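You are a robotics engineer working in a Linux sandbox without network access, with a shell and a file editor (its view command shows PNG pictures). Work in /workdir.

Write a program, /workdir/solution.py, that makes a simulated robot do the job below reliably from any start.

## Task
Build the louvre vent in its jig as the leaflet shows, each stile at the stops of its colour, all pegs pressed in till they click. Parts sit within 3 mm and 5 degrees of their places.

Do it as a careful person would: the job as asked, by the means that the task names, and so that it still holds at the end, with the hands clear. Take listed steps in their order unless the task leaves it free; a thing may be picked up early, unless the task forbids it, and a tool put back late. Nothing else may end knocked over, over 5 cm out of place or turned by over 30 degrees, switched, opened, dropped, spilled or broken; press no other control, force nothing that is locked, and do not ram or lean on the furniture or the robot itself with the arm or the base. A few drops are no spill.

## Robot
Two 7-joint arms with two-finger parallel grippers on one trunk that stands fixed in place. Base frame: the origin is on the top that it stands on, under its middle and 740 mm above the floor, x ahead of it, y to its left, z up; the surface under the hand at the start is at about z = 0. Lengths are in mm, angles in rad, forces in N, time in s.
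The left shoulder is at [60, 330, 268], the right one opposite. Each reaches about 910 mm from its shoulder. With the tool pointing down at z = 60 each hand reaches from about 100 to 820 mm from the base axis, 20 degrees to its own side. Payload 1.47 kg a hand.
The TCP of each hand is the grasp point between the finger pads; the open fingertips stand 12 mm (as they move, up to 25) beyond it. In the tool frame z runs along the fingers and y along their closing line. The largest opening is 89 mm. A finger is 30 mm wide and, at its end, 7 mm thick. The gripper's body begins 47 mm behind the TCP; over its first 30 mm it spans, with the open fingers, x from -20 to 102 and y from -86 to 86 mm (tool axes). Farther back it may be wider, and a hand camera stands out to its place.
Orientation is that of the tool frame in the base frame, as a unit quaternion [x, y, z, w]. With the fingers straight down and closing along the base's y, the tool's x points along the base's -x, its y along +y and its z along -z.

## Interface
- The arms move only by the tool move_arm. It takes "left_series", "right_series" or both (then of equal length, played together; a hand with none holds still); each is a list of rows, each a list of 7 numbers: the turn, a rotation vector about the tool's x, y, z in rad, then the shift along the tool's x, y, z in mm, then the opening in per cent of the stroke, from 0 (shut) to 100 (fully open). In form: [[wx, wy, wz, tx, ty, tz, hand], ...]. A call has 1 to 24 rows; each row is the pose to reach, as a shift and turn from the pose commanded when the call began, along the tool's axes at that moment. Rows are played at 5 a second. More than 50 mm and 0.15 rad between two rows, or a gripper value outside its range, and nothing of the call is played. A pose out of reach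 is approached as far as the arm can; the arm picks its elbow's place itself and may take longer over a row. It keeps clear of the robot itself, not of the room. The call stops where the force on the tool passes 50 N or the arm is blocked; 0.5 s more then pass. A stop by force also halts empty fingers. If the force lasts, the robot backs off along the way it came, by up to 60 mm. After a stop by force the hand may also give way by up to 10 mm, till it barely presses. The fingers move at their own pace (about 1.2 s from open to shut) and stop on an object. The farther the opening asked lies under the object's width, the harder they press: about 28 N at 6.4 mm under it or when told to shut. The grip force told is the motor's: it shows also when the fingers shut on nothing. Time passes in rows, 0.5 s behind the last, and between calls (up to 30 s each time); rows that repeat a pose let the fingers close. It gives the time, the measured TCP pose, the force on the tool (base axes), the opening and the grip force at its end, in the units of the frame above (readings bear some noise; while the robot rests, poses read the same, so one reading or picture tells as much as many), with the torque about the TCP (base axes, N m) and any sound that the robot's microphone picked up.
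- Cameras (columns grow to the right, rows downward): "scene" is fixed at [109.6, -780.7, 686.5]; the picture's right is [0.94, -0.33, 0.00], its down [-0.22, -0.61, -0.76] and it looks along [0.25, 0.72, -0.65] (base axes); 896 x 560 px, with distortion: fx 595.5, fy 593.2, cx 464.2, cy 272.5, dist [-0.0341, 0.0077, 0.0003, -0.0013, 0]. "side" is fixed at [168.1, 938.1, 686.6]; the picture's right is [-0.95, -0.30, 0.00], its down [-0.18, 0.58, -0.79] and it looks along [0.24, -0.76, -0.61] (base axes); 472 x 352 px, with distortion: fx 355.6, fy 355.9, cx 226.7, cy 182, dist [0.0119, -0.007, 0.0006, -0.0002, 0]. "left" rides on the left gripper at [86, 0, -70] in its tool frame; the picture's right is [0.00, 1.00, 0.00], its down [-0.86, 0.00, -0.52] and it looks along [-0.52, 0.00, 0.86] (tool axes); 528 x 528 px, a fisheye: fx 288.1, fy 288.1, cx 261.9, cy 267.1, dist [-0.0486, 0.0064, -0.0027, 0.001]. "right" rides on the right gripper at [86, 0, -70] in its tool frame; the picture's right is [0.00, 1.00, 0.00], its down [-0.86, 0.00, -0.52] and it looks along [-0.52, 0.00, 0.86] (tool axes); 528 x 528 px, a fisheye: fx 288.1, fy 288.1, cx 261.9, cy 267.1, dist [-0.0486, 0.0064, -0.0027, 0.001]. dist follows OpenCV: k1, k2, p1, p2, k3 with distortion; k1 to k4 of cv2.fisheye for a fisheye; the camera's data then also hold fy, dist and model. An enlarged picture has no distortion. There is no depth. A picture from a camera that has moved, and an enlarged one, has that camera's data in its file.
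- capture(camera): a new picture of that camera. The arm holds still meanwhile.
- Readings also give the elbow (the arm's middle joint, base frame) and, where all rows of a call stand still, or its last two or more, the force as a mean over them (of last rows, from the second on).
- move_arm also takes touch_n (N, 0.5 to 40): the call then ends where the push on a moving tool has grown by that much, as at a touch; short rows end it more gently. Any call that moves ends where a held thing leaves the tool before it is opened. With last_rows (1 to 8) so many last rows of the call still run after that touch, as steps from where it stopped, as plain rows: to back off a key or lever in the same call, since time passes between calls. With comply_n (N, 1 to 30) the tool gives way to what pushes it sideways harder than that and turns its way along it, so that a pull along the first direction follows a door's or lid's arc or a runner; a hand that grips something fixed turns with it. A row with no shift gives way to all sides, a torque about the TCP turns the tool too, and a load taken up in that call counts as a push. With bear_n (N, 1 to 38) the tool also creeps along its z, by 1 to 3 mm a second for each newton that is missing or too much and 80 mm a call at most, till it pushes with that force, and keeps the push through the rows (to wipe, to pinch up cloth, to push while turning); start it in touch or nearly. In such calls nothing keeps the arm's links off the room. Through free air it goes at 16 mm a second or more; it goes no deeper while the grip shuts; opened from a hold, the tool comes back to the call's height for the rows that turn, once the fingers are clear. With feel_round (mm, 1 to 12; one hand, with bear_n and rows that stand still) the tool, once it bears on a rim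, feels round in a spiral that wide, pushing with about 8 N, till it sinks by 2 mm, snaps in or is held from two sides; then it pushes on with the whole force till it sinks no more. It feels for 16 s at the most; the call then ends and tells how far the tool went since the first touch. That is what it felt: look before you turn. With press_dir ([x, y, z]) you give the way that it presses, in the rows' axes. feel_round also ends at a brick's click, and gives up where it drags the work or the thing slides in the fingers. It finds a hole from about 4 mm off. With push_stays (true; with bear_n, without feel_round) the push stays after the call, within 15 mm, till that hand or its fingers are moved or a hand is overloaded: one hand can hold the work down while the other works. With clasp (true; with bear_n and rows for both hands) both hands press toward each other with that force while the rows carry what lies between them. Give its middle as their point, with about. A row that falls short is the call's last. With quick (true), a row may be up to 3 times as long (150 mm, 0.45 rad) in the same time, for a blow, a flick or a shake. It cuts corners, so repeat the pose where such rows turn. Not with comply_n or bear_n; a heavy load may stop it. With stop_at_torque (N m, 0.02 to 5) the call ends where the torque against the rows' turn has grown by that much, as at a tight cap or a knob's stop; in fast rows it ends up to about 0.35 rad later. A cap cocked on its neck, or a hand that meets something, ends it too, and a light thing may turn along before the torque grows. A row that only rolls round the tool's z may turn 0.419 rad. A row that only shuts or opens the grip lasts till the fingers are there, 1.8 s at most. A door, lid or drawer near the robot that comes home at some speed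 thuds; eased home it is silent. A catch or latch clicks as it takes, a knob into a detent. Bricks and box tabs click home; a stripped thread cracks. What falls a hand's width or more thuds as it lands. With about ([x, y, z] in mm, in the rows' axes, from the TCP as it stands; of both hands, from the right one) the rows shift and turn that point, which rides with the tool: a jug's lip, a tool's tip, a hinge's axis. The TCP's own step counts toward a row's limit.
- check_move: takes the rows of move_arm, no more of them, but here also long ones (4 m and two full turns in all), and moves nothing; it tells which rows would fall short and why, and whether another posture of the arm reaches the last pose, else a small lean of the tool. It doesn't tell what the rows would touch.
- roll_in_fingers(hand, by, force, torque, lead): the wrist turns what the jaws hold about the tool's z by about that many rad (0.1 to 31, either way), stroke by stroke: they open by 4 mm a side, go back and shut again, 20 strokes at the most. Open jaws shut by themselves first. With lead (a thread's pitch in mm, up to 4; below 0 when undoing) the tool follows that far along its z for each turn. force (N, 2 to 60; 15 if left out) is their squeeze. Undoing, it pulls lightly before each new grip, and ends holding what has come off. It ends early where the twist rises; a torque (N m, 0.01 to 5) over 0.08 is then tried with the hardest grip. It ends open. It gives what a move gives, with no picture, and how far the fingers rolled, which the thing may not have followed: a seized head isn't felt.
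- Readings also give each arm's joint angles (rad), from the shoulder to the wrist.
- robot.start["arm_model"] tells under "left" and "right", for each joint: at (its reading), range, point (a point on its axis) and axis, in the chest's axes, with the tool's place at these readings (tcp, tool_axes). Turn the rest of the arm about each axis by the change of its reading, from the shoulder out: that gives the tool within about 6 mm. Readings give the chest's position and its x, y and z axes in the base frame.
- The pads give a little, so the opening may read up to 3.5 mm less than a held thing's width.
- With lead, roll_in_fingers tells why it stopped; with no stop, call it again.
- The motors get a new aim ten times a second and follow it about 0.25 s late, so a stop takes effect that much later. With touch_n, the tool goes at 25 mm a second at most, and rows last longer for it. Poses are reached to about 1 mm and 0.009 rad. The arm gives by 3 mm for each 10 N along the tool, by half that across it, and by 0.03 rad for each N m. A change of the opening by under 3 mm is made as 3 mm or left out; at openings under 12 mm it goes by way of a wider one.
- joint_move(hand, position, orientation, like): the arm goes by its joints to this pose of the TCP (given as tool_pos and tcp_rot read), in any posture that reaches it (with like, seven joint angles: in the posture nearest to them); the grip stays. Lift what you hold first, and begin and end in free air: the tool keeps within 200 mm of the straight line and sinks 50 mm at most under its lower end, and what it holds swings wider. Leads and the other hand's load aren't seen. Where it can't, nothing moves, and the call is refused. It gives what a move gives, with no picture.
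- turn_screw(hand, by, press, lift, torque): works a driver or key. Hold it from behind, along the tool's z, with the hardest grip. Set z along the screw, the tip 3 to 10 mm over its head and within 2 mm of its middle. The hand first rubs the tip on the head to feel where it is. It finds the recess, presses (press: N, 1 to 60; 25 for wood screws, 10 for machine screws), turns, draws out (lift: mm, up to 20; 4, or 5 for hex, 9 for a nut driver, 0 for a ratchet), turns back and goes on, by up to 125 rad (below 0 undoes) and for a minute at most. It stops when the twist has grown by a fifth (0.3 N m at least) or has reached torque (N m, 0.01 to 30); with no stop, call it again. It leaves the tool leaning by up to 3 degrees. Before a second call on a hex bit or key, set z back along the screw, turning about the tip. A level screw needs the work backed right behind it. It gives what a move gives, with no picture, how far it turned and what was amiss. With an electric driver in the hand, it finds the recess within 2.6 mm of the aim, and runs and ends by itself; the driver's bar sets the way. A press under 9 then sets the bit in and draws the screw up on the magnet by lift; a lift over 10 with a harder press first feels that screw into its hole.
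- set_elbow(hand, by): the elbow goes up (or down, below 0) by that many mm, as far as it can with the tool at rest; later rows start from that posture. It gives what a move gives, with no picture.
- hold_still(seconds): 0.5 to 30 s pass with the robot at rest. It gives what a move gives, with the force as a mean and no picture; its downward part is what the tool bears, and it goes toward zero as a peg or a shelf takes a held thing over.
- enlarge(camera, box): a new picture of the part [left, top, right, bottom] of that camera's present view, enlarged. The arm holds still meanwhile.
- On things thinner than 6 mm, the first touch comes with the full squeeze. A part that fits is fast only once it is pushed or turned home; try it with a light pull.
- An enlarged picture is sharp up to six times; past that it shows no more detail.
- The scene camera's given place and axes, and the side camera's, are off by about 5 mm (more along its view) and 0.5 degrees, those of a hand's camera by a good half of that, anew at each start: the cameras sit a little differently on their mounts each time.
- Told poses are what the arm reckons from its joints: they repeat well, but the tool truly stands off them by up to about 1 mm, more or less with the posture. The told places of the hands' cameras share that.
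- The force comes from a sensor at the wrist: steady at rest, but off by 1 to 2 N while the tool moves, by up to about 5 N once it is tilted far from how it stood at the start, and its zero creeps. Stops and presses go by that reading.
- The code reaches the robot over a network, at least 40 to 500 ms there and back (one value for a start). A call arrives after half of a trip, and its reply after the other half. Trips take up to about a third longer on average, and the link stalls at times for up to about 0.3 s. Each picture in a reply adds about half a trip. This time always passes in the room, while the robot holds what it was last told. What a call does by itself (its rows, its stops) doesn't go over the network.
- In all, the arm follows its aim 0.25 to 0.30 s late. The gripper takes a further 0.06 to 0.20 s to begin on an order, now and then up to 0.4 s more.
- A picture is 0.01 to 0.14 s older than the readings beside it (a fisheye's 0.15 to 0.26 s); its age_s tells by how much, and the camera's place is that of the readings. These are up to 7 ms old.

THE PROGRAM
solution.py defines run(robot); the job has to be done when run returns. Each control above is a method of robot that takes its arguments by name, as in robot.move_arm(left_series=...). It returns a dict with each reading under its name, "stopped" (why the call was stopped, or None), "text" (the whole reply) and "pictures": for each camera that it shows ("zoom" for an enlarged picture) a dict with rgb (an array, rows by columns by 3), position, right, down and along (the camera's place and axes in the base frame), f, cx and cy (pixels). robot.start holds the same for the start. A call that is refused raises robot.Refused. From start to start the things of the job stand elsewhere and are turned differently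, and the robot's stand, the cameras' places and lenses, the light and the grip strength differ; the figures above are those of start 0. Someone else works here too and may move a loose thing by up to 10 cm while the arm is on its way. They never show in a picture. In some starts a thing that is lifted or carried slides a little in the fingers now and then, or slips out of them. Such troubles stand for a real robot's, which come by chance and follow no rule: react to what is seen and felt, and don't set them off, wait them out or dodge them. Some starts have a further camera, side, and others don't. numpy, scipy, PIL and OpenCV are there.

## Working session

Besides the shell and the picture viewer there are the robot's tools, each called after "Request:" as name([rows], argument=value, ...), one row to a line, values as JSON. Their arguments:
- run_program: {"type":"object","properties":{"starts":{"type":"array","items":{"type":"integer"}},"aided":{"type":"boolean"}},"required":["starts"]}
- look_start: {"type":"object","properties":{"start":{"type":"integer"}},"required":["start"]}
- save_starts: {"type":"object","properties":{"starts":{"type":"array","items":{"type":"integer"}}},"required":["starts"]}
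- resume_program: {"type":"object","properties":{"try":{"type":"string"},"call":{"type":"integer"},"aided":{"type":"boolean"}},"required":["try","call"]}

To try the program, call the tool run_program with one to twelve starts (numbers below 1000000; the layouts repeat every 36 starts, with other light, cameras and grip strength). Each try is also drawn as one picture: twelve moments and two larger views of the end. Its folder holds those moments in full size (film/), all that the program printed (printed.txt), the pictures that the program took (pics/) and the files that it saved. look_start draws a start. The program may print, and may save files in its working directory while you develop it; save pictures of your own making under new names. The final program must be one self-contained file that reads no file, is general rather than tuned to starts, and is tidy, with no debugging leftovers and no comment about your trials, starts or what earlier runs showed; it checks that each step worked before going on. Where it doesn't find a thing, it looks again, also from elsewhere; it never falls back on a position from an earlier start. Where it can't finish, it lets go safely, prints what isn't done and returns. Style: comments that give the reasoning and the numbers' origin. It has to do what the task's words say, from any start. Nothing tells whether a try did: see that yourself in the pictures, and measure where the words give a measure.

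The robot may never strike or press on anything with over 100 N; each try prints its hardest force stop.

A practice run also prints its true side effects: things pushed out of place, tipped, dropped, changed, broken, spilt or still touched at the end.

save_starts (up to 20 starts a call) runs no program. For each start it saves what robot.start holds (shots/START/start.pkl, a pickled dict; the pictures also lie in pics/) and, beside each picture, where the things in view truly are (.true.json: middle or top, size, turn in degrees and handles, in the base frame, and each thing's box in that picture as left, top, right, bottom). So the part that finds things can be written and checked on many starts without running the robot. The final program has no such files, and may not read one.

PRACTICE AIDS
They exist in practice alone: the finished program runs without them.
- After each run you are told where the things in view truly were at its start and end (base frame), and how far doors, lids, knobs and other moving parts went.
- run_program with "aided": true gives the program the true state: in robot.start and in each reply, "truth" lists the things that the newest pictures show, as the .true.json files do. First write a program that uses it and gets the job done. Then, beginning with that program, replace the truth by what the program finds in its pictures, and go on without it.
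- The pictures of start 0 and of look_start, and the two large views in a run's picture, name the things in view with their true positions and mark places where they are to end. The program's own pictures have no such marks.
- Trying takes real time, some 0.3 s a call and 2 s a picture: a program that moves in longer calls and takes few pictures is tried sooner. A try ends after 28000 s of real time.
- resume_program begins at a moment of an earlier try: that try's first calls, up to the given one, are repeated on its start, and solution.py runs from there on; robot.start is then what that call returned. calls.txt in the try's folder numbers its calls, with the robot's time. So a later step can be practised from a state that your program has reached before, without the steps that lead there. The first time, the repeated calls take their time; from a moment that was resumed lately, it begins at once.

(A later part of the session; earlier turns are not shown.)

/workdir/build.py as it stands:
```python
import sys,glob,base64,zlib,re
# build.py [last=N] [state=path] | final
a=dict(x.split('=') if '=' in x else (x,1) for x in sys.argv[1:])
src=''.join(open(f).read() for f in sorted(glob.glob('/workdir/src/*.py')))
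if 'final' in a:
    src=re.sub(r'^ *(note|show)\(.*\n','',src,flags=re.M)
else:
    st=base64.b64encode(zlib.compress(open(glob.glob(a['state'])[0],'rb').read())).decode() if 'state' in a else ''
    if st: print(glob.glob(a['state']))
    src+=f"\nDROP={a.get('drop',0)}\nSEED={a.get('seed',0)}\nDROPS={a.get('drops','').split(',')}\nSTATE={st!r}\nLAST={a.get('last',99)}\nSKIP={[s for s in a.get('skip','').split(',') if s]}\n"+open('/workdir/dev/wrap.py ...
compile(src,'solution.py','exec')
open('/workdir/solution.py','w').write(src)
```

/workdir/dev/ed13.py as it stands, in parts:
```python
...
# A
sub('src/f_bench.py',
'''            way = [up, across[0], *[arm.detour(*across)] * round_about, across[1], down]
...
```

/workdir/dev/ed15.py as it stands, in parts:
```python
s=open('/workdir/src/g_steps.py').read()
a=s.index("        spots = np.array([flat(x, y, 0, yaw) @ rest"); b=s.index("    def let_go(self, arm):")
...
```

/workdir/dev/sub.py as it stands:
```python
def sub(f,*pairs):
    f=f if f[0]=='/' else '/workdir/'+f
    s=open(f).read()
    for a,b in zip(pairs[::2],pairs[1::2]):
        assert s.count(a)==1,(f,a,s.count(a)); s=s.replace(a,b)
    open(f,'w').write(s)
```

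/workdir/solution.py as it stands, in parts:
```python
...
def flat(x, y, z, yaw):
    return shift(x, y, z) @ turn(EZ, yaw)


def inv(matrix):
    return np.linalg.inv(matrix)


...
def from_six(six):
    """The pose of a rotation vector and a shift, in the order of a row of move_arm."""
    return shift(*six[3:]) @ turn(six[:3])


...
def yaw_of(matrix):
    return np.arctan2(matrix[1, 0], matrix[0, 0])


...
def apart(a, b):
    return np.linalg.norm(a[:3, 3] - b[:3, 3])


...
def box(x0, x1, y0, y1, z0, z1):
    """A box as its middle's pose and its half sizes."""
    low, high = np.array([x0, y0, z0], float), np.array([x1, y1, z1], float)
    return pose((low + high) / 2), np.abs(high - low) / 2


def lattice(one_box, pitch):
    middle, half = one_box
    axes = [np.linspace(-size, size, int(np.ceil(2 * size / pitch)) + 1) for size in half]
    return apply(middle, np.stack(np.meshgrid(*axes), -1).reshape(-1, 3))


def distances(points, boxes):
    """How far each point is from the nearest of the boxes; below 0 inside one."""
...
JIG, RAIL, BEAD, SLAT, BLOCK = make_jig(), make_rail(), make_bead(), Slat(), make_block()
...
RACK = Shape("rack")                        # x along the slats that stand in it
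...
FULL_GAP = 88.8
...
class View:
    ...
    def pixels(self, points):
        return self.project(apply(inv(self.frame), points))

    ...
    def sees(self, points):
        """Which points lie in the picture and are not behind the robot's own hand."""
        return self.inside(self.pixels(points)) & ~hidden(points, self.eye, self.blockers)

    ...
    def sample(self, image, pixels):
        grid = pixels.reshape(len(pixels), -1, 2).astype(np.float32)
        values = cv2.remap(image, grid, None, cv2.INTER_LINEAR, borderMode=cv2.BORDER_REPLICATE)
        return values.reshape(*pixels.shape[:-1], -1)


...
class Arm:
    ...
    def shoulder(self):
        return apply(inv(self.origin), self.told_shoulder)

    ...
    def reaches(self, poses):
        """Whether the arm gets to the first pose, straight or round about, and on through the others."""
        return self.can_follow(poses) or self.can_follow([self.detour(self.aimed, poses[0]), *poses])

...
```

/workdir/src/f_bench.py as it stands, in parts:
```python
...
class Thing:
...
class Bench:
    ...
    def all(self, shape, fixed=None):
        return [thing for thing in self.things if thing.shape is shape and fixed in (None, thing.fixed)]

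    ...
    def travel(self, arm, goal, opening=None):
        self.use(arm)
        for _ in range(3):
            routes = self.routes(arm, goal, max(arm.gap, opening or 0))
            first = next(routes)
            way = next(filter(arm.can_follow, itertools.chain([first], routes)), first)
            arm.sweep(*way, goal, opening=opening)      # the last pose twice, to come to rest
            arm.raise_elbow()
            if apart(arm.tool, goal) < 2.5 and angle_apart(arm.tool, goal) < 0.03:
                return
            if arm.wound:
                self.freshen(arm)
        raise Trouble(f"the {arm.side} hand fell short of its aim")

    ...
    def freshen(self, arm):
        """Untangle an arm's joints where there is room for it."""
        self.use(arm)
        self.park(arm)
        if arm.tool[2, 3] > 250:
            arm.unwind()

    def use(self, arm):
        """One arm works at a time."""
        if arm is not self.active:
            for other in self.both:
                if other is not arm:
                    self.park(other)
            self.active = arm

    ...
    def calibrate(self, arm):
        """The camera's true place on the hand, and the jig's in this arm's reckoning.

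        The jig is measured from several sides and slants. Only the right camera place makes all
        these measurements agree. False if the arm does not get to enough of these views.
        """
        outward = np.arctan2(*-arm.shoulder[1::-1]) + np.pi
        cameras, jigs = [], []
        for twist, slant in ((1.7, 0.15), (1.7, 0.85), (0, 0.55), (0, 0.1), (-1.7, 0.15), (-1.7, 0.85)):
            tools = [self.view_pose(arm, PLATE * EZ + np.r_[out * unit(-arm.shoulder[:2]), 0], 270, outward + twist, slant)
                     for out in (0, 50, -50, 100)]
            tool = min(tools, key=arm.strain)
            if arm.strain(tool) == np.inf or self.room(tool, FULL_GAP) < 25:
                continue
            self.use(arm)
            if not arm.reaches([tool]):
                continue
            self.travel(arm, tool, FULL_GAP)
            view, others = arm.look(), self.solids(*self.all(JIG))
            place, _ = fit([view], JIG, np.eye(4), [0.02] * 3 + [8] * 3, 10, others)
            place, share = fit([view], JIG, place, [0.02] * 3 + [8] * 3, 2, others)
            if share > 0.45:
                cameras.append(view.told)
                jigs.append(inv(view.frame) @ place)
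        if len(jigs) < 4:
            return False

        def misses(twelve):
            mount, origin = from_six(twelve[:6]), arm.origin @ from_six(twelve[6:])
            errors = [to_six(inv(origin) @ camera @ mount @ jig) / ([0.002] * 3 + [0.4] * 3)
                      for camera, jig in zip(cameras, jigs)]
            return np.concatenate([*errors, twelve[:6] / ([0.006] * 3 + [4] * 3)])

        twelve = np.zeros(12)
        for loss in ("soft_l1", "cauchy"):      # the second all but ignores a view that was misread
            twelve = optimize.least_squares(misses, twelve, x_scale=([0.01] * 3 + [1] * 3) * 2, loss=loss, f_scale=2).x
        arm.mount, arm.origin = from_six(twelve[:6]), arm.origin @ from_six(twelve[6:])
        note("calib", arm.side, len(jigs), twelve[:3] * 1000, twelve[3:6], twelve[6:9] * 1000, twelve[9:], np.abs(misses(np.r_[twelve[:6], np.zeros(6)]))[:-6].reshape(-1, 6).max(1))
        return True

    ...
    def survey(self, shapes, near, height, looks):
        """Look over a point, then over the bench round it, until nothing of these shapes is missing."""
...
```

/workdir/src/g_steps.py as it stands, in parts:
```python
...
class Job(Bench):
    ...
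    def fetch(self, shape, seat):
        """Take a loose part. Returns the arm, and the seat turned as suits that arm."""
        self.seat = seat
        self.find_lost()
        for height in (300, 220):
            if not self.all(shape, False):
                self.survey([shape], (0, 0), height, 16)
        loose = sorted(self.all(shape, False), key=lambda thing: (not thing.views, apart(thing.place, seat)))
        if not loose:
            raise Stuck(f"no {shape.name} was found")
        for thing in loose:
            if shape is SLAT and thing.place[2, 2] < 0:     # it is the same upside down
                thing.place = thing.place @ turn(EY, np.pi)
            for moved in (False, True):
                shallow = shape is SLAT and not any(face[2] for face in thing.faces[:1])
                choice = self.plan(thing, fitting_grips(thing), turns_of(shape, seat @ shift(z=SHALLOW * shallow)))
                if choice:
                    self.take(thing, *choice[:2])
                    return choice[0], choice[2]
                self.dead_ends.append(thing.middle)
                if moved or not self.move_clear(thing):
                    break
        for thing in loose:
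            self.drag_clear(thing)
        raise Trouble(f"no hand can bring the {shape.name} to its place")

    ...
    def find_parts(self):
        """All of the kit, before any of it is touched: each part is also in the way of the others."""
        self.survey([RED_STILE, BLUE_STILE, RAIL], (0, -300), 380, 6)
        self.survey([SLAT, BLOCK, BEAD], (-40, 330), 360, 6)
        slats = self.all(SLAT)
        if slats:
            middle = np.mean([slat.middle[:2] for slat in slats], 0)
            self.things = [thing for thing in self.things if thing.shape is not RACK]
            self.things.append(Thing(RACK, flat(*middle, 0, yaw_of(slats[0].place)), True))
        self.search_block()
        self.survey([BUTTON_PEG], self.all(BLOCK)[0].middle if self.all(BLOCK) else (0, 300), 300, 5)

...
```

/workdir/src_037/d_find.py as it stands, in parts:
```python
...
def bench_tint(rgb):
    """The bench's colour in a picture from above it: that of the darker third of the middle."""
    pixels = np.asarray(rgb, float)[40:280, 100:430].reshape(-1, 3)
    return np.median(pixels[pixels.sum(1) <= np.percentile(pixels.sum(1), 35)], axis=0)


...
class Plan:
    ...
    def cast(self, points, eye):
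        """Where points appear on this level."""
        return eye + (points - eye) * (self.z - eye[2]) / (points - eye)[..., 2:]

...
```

```bash
cd /workdir && cat > /tmp/ed.py <<'E'
import sys; sys.path.insert(0,'/workdir/dev')
from sub import sub
sub('src/f_bench.py','''        these measurements agree. False if the arm does not get to enough of these views.
        """
        outward = np.arctan2(*-arm.shoulder[1::-1]) + np.pi
        cameras, jigs = [], []
''','''        these measurements agree. The bench round the jig also gives the camera's colour cast.
        False if the arm does not get to enough of these views.
        """
        outward = np.arctan2(*-arm.shoulder[1::-1]) + np.pi
        bench = lattice(box(-170, 170, -200, 200, 0, 0), 10)
        bench = bench[distances(bench, JIG.boxes) > 15]
        cameras, jigs, colours = [], [], []
''','''            self.use(arm)
            if not arm.reaches([tool]):
                continue
            self.travel(arm, tool, FULL_GAP)
''','''            self.use(arm)
            if arm.wound:
                self.freshen(arm)
            if not arm.reaches([tool]):
                continue
            self.travel(arm, tool, FULL_GAP)
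''','''                jigs.append(inv(view.frame) @ place)
''','''                jigs.append(inv(view.frame) @ place)
                colours.append(view.sample(view.rgb, view.pixels(bench))[view.sees(bench)])
''','''        arm.mount, arm.origin = from_six(twelve[:6]), arm.origin @ from_six(twelve[6:])
''','''        arm.mount, arm.origin = from_six(twelve[:6]), arm.origin @ from_six(twelve[6:])
        arm.tint = np.median(np.vstack(colours), axis=0) + 2
''')
sub('src/d_find.py','''    """The bench's colour in a picture from above it: that of the darker third of the middle."""''',
'''    """A first guess at the bench's colour in a picture from above it: the darker third of the middle."""''')
sub('src/g_steps.py','''        slats = self.all(SLAT)
        if slats:
            middle = np.mean([slat.middle[:2] for slat in slats], 0)
            self.things = [thing for thing in self.things if thing.shape is not RACK]
            self.things.append(Thing(RACK, flat(*middle, 0, yaw_of(slats[0].place)), True))
''','''        slats = self.all(SLAT)
        if slats:       # they stand in one row, 120 mm long; what lies far from it only looks like a slat
            row = max(([other for other in slats if apart(other.place, slat.place) < 135] for slat in slats), key=len)
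            self.things = [thing for thing in self.things if thing.shape not in (RACK, SLAT)] + row
            self.things.append(Thing(RACK, flat(*np.mean([slat.middle[:2] for slat in row], 0), 0, yaw_of(row[0].place)), True))
''','''            if not self.all(shape, False):
                self.survey([shape], (0, 0), height, 16)
''','''            if all(thing.views for thing in self.all(shape, False)):        # none, or only fallen ones
                self.survey([shape], (0, 0), height, 16)
''')
E
python3 /tmp/ed.py && python3 build.py && grep -n "def survey" -A14 solution.py | head -20
```

```text
1533:    def survey(self, shapes, near, height, looks):
1534-        """Look over a point, then over the bench round it, until nothing of these shapes is missing."""
1535-        grid = np.array(list(itertools.product((-120, 60, 240), (-440, -250, 0, 250, 440))), float)
1536-        near = np.array(near[:2], float)
1537-        spots = sorted((spot for spot in grid if np.linalg.norm(spot - near) > 60),
1538-                       key=lambda spot: np.linalg.norm(spot - near))
1539-        for spot in [near, *spots][:looks]:
1540-            if not self.missing(shapes):
1541-                break
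1542-            arm = self.look_over(spot, height)
1543-            view = arm and arm.look()
1544-            for shape in self.missing(shapes) if arm else ():
1545-                self.search(arm, view, shape, spot, 1.1 * height)
1546-
1547-    def find_again(self, lost, hints):
```

```bash
cd /workdir && ls runs/037_start55/*.pkl | tr '\n' ' '; python3 build.py state='runs/037_start55/state13*'
```

```text
runs/037_start55/lost08_260.pkl runs/037_start55/lost09_315.pkl runs/037_start55/lost09_560.pkl runs/037_start55/lost10_710.pkl runs/037_start55/lost21_1119.pkl runs/037_start55/lost23_1220.pkl runs/037_start55/lost23_1241.pkl runs/037_start55/lost28_1456.pkl runs/037_start55/lost28_1559.pkl runs/037_start55/lost28_1638.pkl runs/037_start55/lost28_1705.pkl runs/037_start55/lost28_1803.pkl runs/037_start55/lost28_1904.pkl runs/037_start55/lost28_2002.pkl runs/037_start55/state00_0.pkl runs/037_start55/state01_0.pkl runs/037_start55/state02_53.pkl runs/037_start55/state03_58.pkl runs/037_start55/state04_109.pkl runs/037_start55/state05_131.pkl runs/037_start55/state06_152.pkl runs/037_start55/state07_189.pkl runs/037_start55/state08_228.pkl runs/037_start55/state09_301.pkl runs/037_start55/state10_695.pkl runs/037_start55/state11_857.pkl runs/037_start55/state12_890.pkl runs/037_start55/state13_912.pkl runs/037_start55/state14_934.pkl runs/037_start55/state15_1016.pkl runs/037_start55/state16_1037.pkl runs/037_start55/state17_1062.pkl runs/037_start55/state18_1070.pkl runs/037_start55/state19_1079.pkl runs/037_start55/state20_1088.pkl runs/037_start55/state21_1096.pkl runs/037_start55/state22_1171.pkl runs/037_start55/state23_1196.pkl runs/037_start55/state24_1290.pkl runs/037_start55/state25_1297.pkl runs/037_start55/state26_1378.pkl runs/037_start55/state27_1385.pkl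 runs/037_start55/state28_1442.pkl runs/037_start55/state29_2142.pkl ['runs/037_start55/state13_912.pkl']
```

Request:
resume_program(try="037_start55", call=912, aided=true)

```text
start 55: the program ran to its end; ended at 1707 s after 341 calls; force stops 0; side effects: none; picture: runs/039_start55/film.png
truly, at the start (base frame, mm): red-marked stile middle [321.0, -526.0, 20.0], turned 2.0 degrees; lapped rail middle [305.0, -671.0, 20.0], turned -90.0 degrees; cover bead middle [445.0, 192.0, 6.0], turned 5.0 degrees; blue-marked stile middle [331.0, -600.0, 20.0], turned -8.0 degrees; lapped rail middle [295.0, -718.0, 20.0], turned 90.0 degrees; cover bead middle [326.0, 90.0, 6.0], turned -15.0 degrees; louvre slat middle [151.0, -12.0, 30.0], turned 98.0 degrees; louvre slat middle [162.0, -39.0, 30.0], turned 98.0 degrees; louvre slat middle [173.0, -67.0, 30.0], turned 98.0 degrees; louvre slat middle [185.0, -95.0, 30.0], turned 98.0 degrees; louvre slat middle [196.0, -123.0, 30.0], turned 98.0 degrees; corner peg middle [440.0, -38.0, 35.0], turned -73.0 degrees; button peg middle [374.0, -73.0, 6.0], turned -127.0 degrees; corner peg middle [450.0, -71.0, 35.0], turned -73.0 degrees; button peg middle [485.0, -60.0, 27.0], turned -73.0 degrees; corner peg middle [460.0, -103.0, 35.0], turned -73.0 degrees
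truly, at the end (base frame, mm): red-marked stile middle [224.0, -335.0, 32.0], turned -90.0 degrees; lapped rail middle [315.0, -452.0, 32.0], turned -90.0 degrees; cover bead middle [406.0, -336.0, 58.0], turned -90.0 degrees; blue-marked stile middle [406.0, -336.0, 32.0], turned -90.0 degrees; lapped rail middle [315.0, -219.0, 32.0], turned 90.0 degrees; cover bead middle [223.0, -336.0, 58.0], turned -90.0 degrees; louvre slat middle [315.0, -336.0, 33.0], turned -90.0 degrees; louvre slat middle [314.0, -408.0, 33.0], turned 90.0 degrees; louvre slat middle [315.0, -300.0, 33.0], turned 90.0 degrees; louvre slat middle [314.0, -372.0, 33.0], turned 90.0 degrees; louvre slat middle [315.0, -264.0, 33.0], turned 90.0 degrees; corner peg middle [406.0, -219.0, 43.0], turned -121.0 degrees; button peg middle [406.0, -282.0, 57.0], turned -15.0 degrees; corner peg middle [224.0, -218.0, 43.0], turned -120.0 degrees; button peg middle [406.0, -390.0, 57.0], turned -121.0 degrees; corner peg middle [406.0, -453.0, 43.0], turned -120.0 degrees
[1253] end 30 button peg 756s cpu 56s
```

```bash
cd /workdir && grep -v "true-est\|sight\|confirm\|\] take" runs/039_start55/notes.txt | cut -c1-150 | head -90
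```

```text
[912] ===== 13 corner peg 0s
[928] held 0.74 <[ 0.2 -0.5 -0. ] [0.6 0.4 1.6]>
[928] holder 0.81 <[-0.  -0.  -0.2] [-0.  -0.2 -0.1]>
[930] in 41.49 <[-0.2 -0.2  0.1] [  0.2   0.3 -29.4]> [0.4 1.4 3.4] [0.03 0.3  0.  ]
[934] ===== 14 corner peg 39s
[950] held 0.74 <[ 0.4 -0.8 -0. ] [ 0.5  1.8 -1.1]>
[950] holder 0.71 <[-0.   0.  -0.1] [ 0.1  0.3 -0.2]>
[952] in 44.05 <[ 0.2 -0.  -0.1] [-0.  -0.7 -3. ]> [0.7 0.4 0.6] [0.07 0.25 0.  ]
[955] in 44.05 <[-0.3  0.2 -0.1] [ -0.1   1.2 -28.1]> [0.3 0.6 0.3] [-1.57  0.92 -2.97]
[959] ===== 15 corner peg 87s
[974] held 0.67 <[2.7 0.1 0. ] [ 0.7 -0.2  0.5]>
[974] holder 0.76 <[-0.   0.   0.5] [ 0.   0.6 -0.1]>
[976] in 42.95 <[ 0.2 -0.1  0.2] [  0.    0.6 -29.2]> [-0.3  0.5  3.3] [-0.29 -0.18  0.  ]
[980] ===== 16 corner peg 127s
[993] held 0.72 <[1. 0. 0.] [-1.   0.8  1.5]>
[993] holder 0.74 <[ 0. -0. -0.] [ 0.1 -0.   0.2]>
[995] in 41.44 <[ 0.1 -0.2  0. ] [ -0.3   1.  -27. ]> [0.1 0.8 0.4] [-0.18  0.09  0.  ]
[999] ===== 17 corner peg 171s
[1005] touch <[-0.2 -0.1  0.3] [-1.8  0.3 -8.9]> [ 0.1  0.6 -0.1]
[1006] press <[-0.5  0.9  0.3] [-0.9  1.6 -1.1]> [ 2.2  2.5 23.3] 1
[1007] ===== 18 corner peg 192s
[1013] touch <[-0.1  0.1  0.1] [ -0.3   0.7 -12. ]> [0.5 0.7 0.4]
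[1014] press <[-0.2  0.3  0.1] [ 3.5  0.5 -4.4]> [ 0.7  1.  16.3] 0
[1015] press <[-0.3 -0.7 -0.1] [ 3.5  0.3 -0.2]> [ 0.8  0.8 30.2] 1
[1016] ===== 19 corner peg 220s
[1023] touch <[-0.1  0.2  0.3] [-1.6  0.4 -8. ]> [0.3 0.7 0.8]
[1024] press <[ 0.2  1.1 -0. ] [-0.8  1.3 -0.7]> [ 1.1  2.8 21.5] 1
[1025] ===== 20 corner peg 241s
[1031] touch <[ 0.1 -0.2 -0. ] [  0.6  -0.7 -11.1]> [0.2 1.  0.6]
[1032] press <[ 0.2 -0.1  0.1] [4.9 0.1 0.6]> [-0.9  0.3 21.7] 1
[1033] ===== 21 cover bead 260s
[1049] held 0.76 <[ 0.3  0.  -0.1] [ 1.4 -1.7  0.2]>
[1051] in <[ 0.1  0.1 -0. ] [-0.   0.9  0. ]> [-0.1  1.1  4.7]
[1056] inspect cover bead 0.72 <[-0.   0.3 -0. ] [-1.1 -1.2  1.9]> 2.95
[1056] ===== 22 cover bead 292s
[1075] held 0.78 <[-0.4  0.  -0.1] [-1.8  1.2 -0.3]>
[1077] in <[ 0.  -0.2 -0.2] [-0.4  1.1  0.6]> [0.  1.3 4.2]
[1082] inspect cover bead 0.74 <[-0.5 -0.5 -0. ] [-0.8  0.3  1.2]> 2.36
[1082] ===== 23 button peg 326s
[1086] bead 0.65 <[-0.   0.  -0.3] [-1.6  1.4  0. ]> <[ -0.3   0.9 180. ] [1.2 1.6 1.4]>
[1102] held 0.78 <[ 0. -0.  0.] [-2.2  0.7 -2.8]>
[1102] holder 0.65 <[-0.   0.   0.1] [0.1 0.4 0.1]>
[1104] in 20.07 <[ 0.1  0.2 -0.1] [  0.5   0.5 -17.9]> [-0.7  0.1 -3.8] [-0.39 -0.58  0.  ]
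[1108] ===== 24 button peg 386s
[1114] touch <[ 0.1 -0.  -0.1] [-0.   0.4 -8.3]> [0.6 0.7 0.8]
[1115] press <[0.1 0.3 0.1] [-1.  -0.8 -1.2]> [-1.9  0.2 20.9] 1
[1116] ===== 25 button peg 417s
[1122] bead 0.68 <[-0. -0. -0.] [-0.6  0.8  0. ]> <[-0.   0.  -0.3] [-1.6  1.4  0. ]>
[1154] held 0.76 <[-2.5 -0.2 -0. ] [-1.7 -1.7 -2.7]>
[1154] holder 0.67 <[-0. -0.  0.] [ 0.9 -0.  -0. ]>
[1156] in 20.63 <[ 0.1  0.  -0.1] [ -0.9   0.2 -18.7]> [-0.8  0.   3.6] [-0.1  -0.36  0.  ]
[1160] ===== 26 button peg 507s
[1166] touch <[ 0.2  0.  -0. ] [-1.4  0.2 -9.1]> [0.2 0.7 0.8]
[1167] press <[ 0.1  0.6 -0. ] [-0.7 -0.4 -2.2]> [-0.7  6.3 21.2] 1
[1168] ===== 27 button peg 535s
[1173] bead 0.82 <[-0.   0.  -0.2] [-0.5  0.5  0. ]> <[-0.4 -0.2 -0. ] [-0.6  0.2  1.3]>
[1203] held 0.82 <[-2.8 -0.1 -0. ] [-2.7 -1.5 -2.8]>
[1203] holder 0.58 <[-0.  0. -0.] [0. 0. 0.]>
[1205] in 20.90 <[-0.2  0.1 -0. ] [  1.    0.  -18.2]> [-0.7  0.3 -1.5] [-0.42 -0.37  0.  ]
[1209] ===== 28 button peg 623s
[1214] touch <[ 0.2  0.  -0.1] [ 0.1 -0.4 -8.3]> [0.9 0.8 0.5]
[1215] press <[ 0.3 -0.  -0.1] [-0.1 -0.7 -0.4]> [-2.7  1.1 21.7] 1
[1216] ===== 29 button peg 650s
[1220] bead 0.84 <[-0.   0.   0.3] [-0.6 -0.1 -0. ]> <[-0.   0.  -0.2] [-0.5  0.5  0. ]>
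[1234] held 0.73 <[ 0.1 -2.1 -0. ] [ 0.9 -0.2 -0.7]>
[1234] holder 0.61 <[-0.1 -0.  -0. ] [0.  0.  0.1]>
[1236] in 26.47 <[-0.2 -0.   0.4] [  0.2  -1.  -12.2]> [0.8 1.3 0.8] [-0.15 -0.41  0.  ]
[1239] in 26.47 <[-0.   0.4 -0.3] [ -0.6   0.5 -17.4]> [0.8 1.3 0.6] [-0.41 -0.83 -0.17]
[1243] ===== 30 button peg 729s
[1248] touch <[ 0.3 -0.2 -0.2] [ 0.4  0.1 -9.7]> [0.8 1.  0.6]
[1249] press <[ 0.  -0.3 -0.1] [-0.2  0.3 -0.8]> [-1.3  2.  18.7] 1
[1250] ===== ALL DONE
[1253] !! end 30 button peg 756s cpu 56s
```

View /workdir/runs/039_start55/film.png

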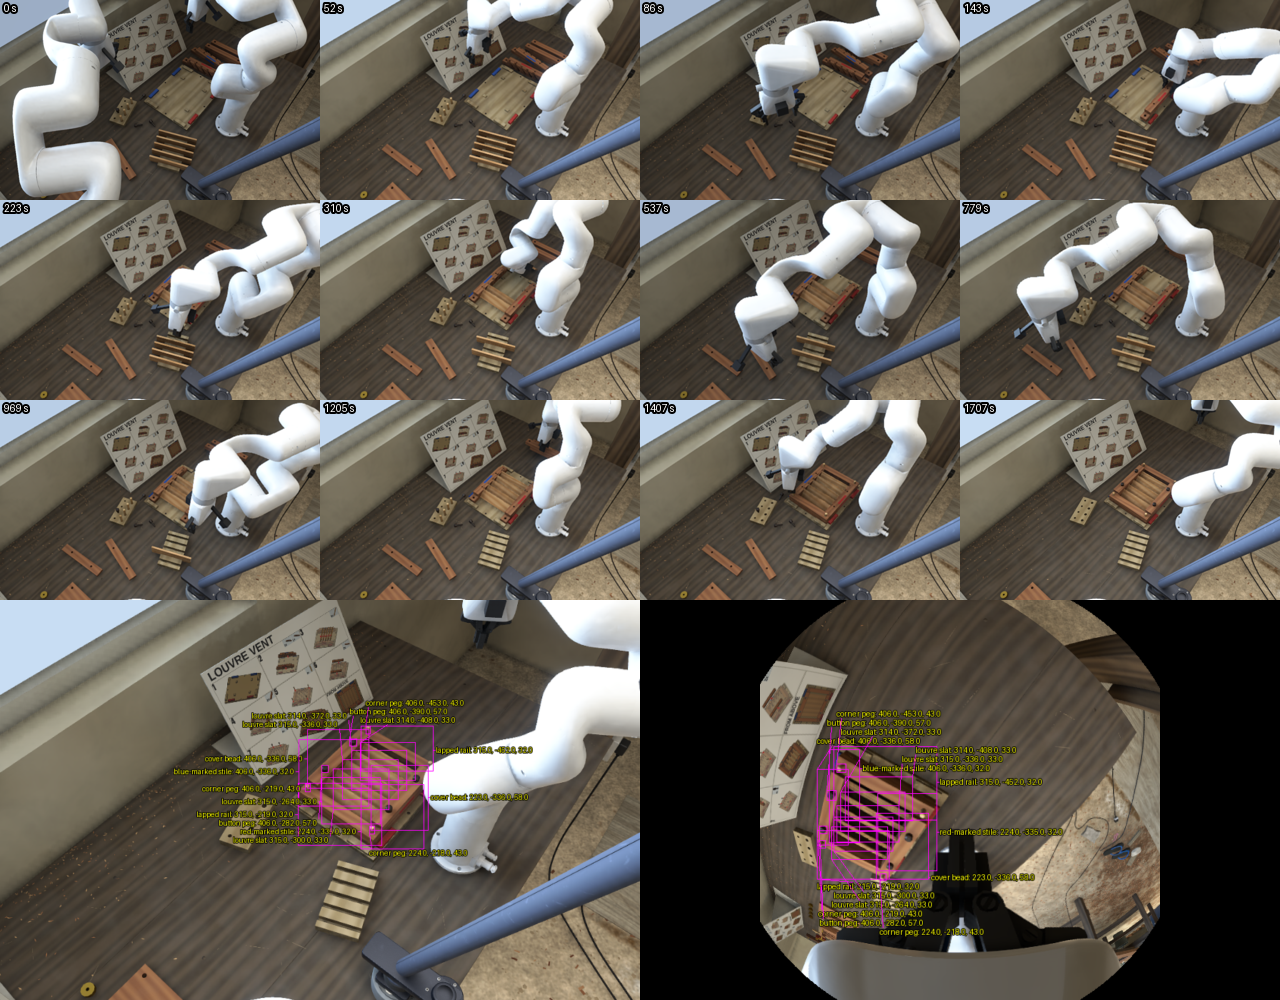

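```bash
cd /workdir && python3 build.py && rm -rf src_040 && cp -r src src_040
```

```text
(no output)
```

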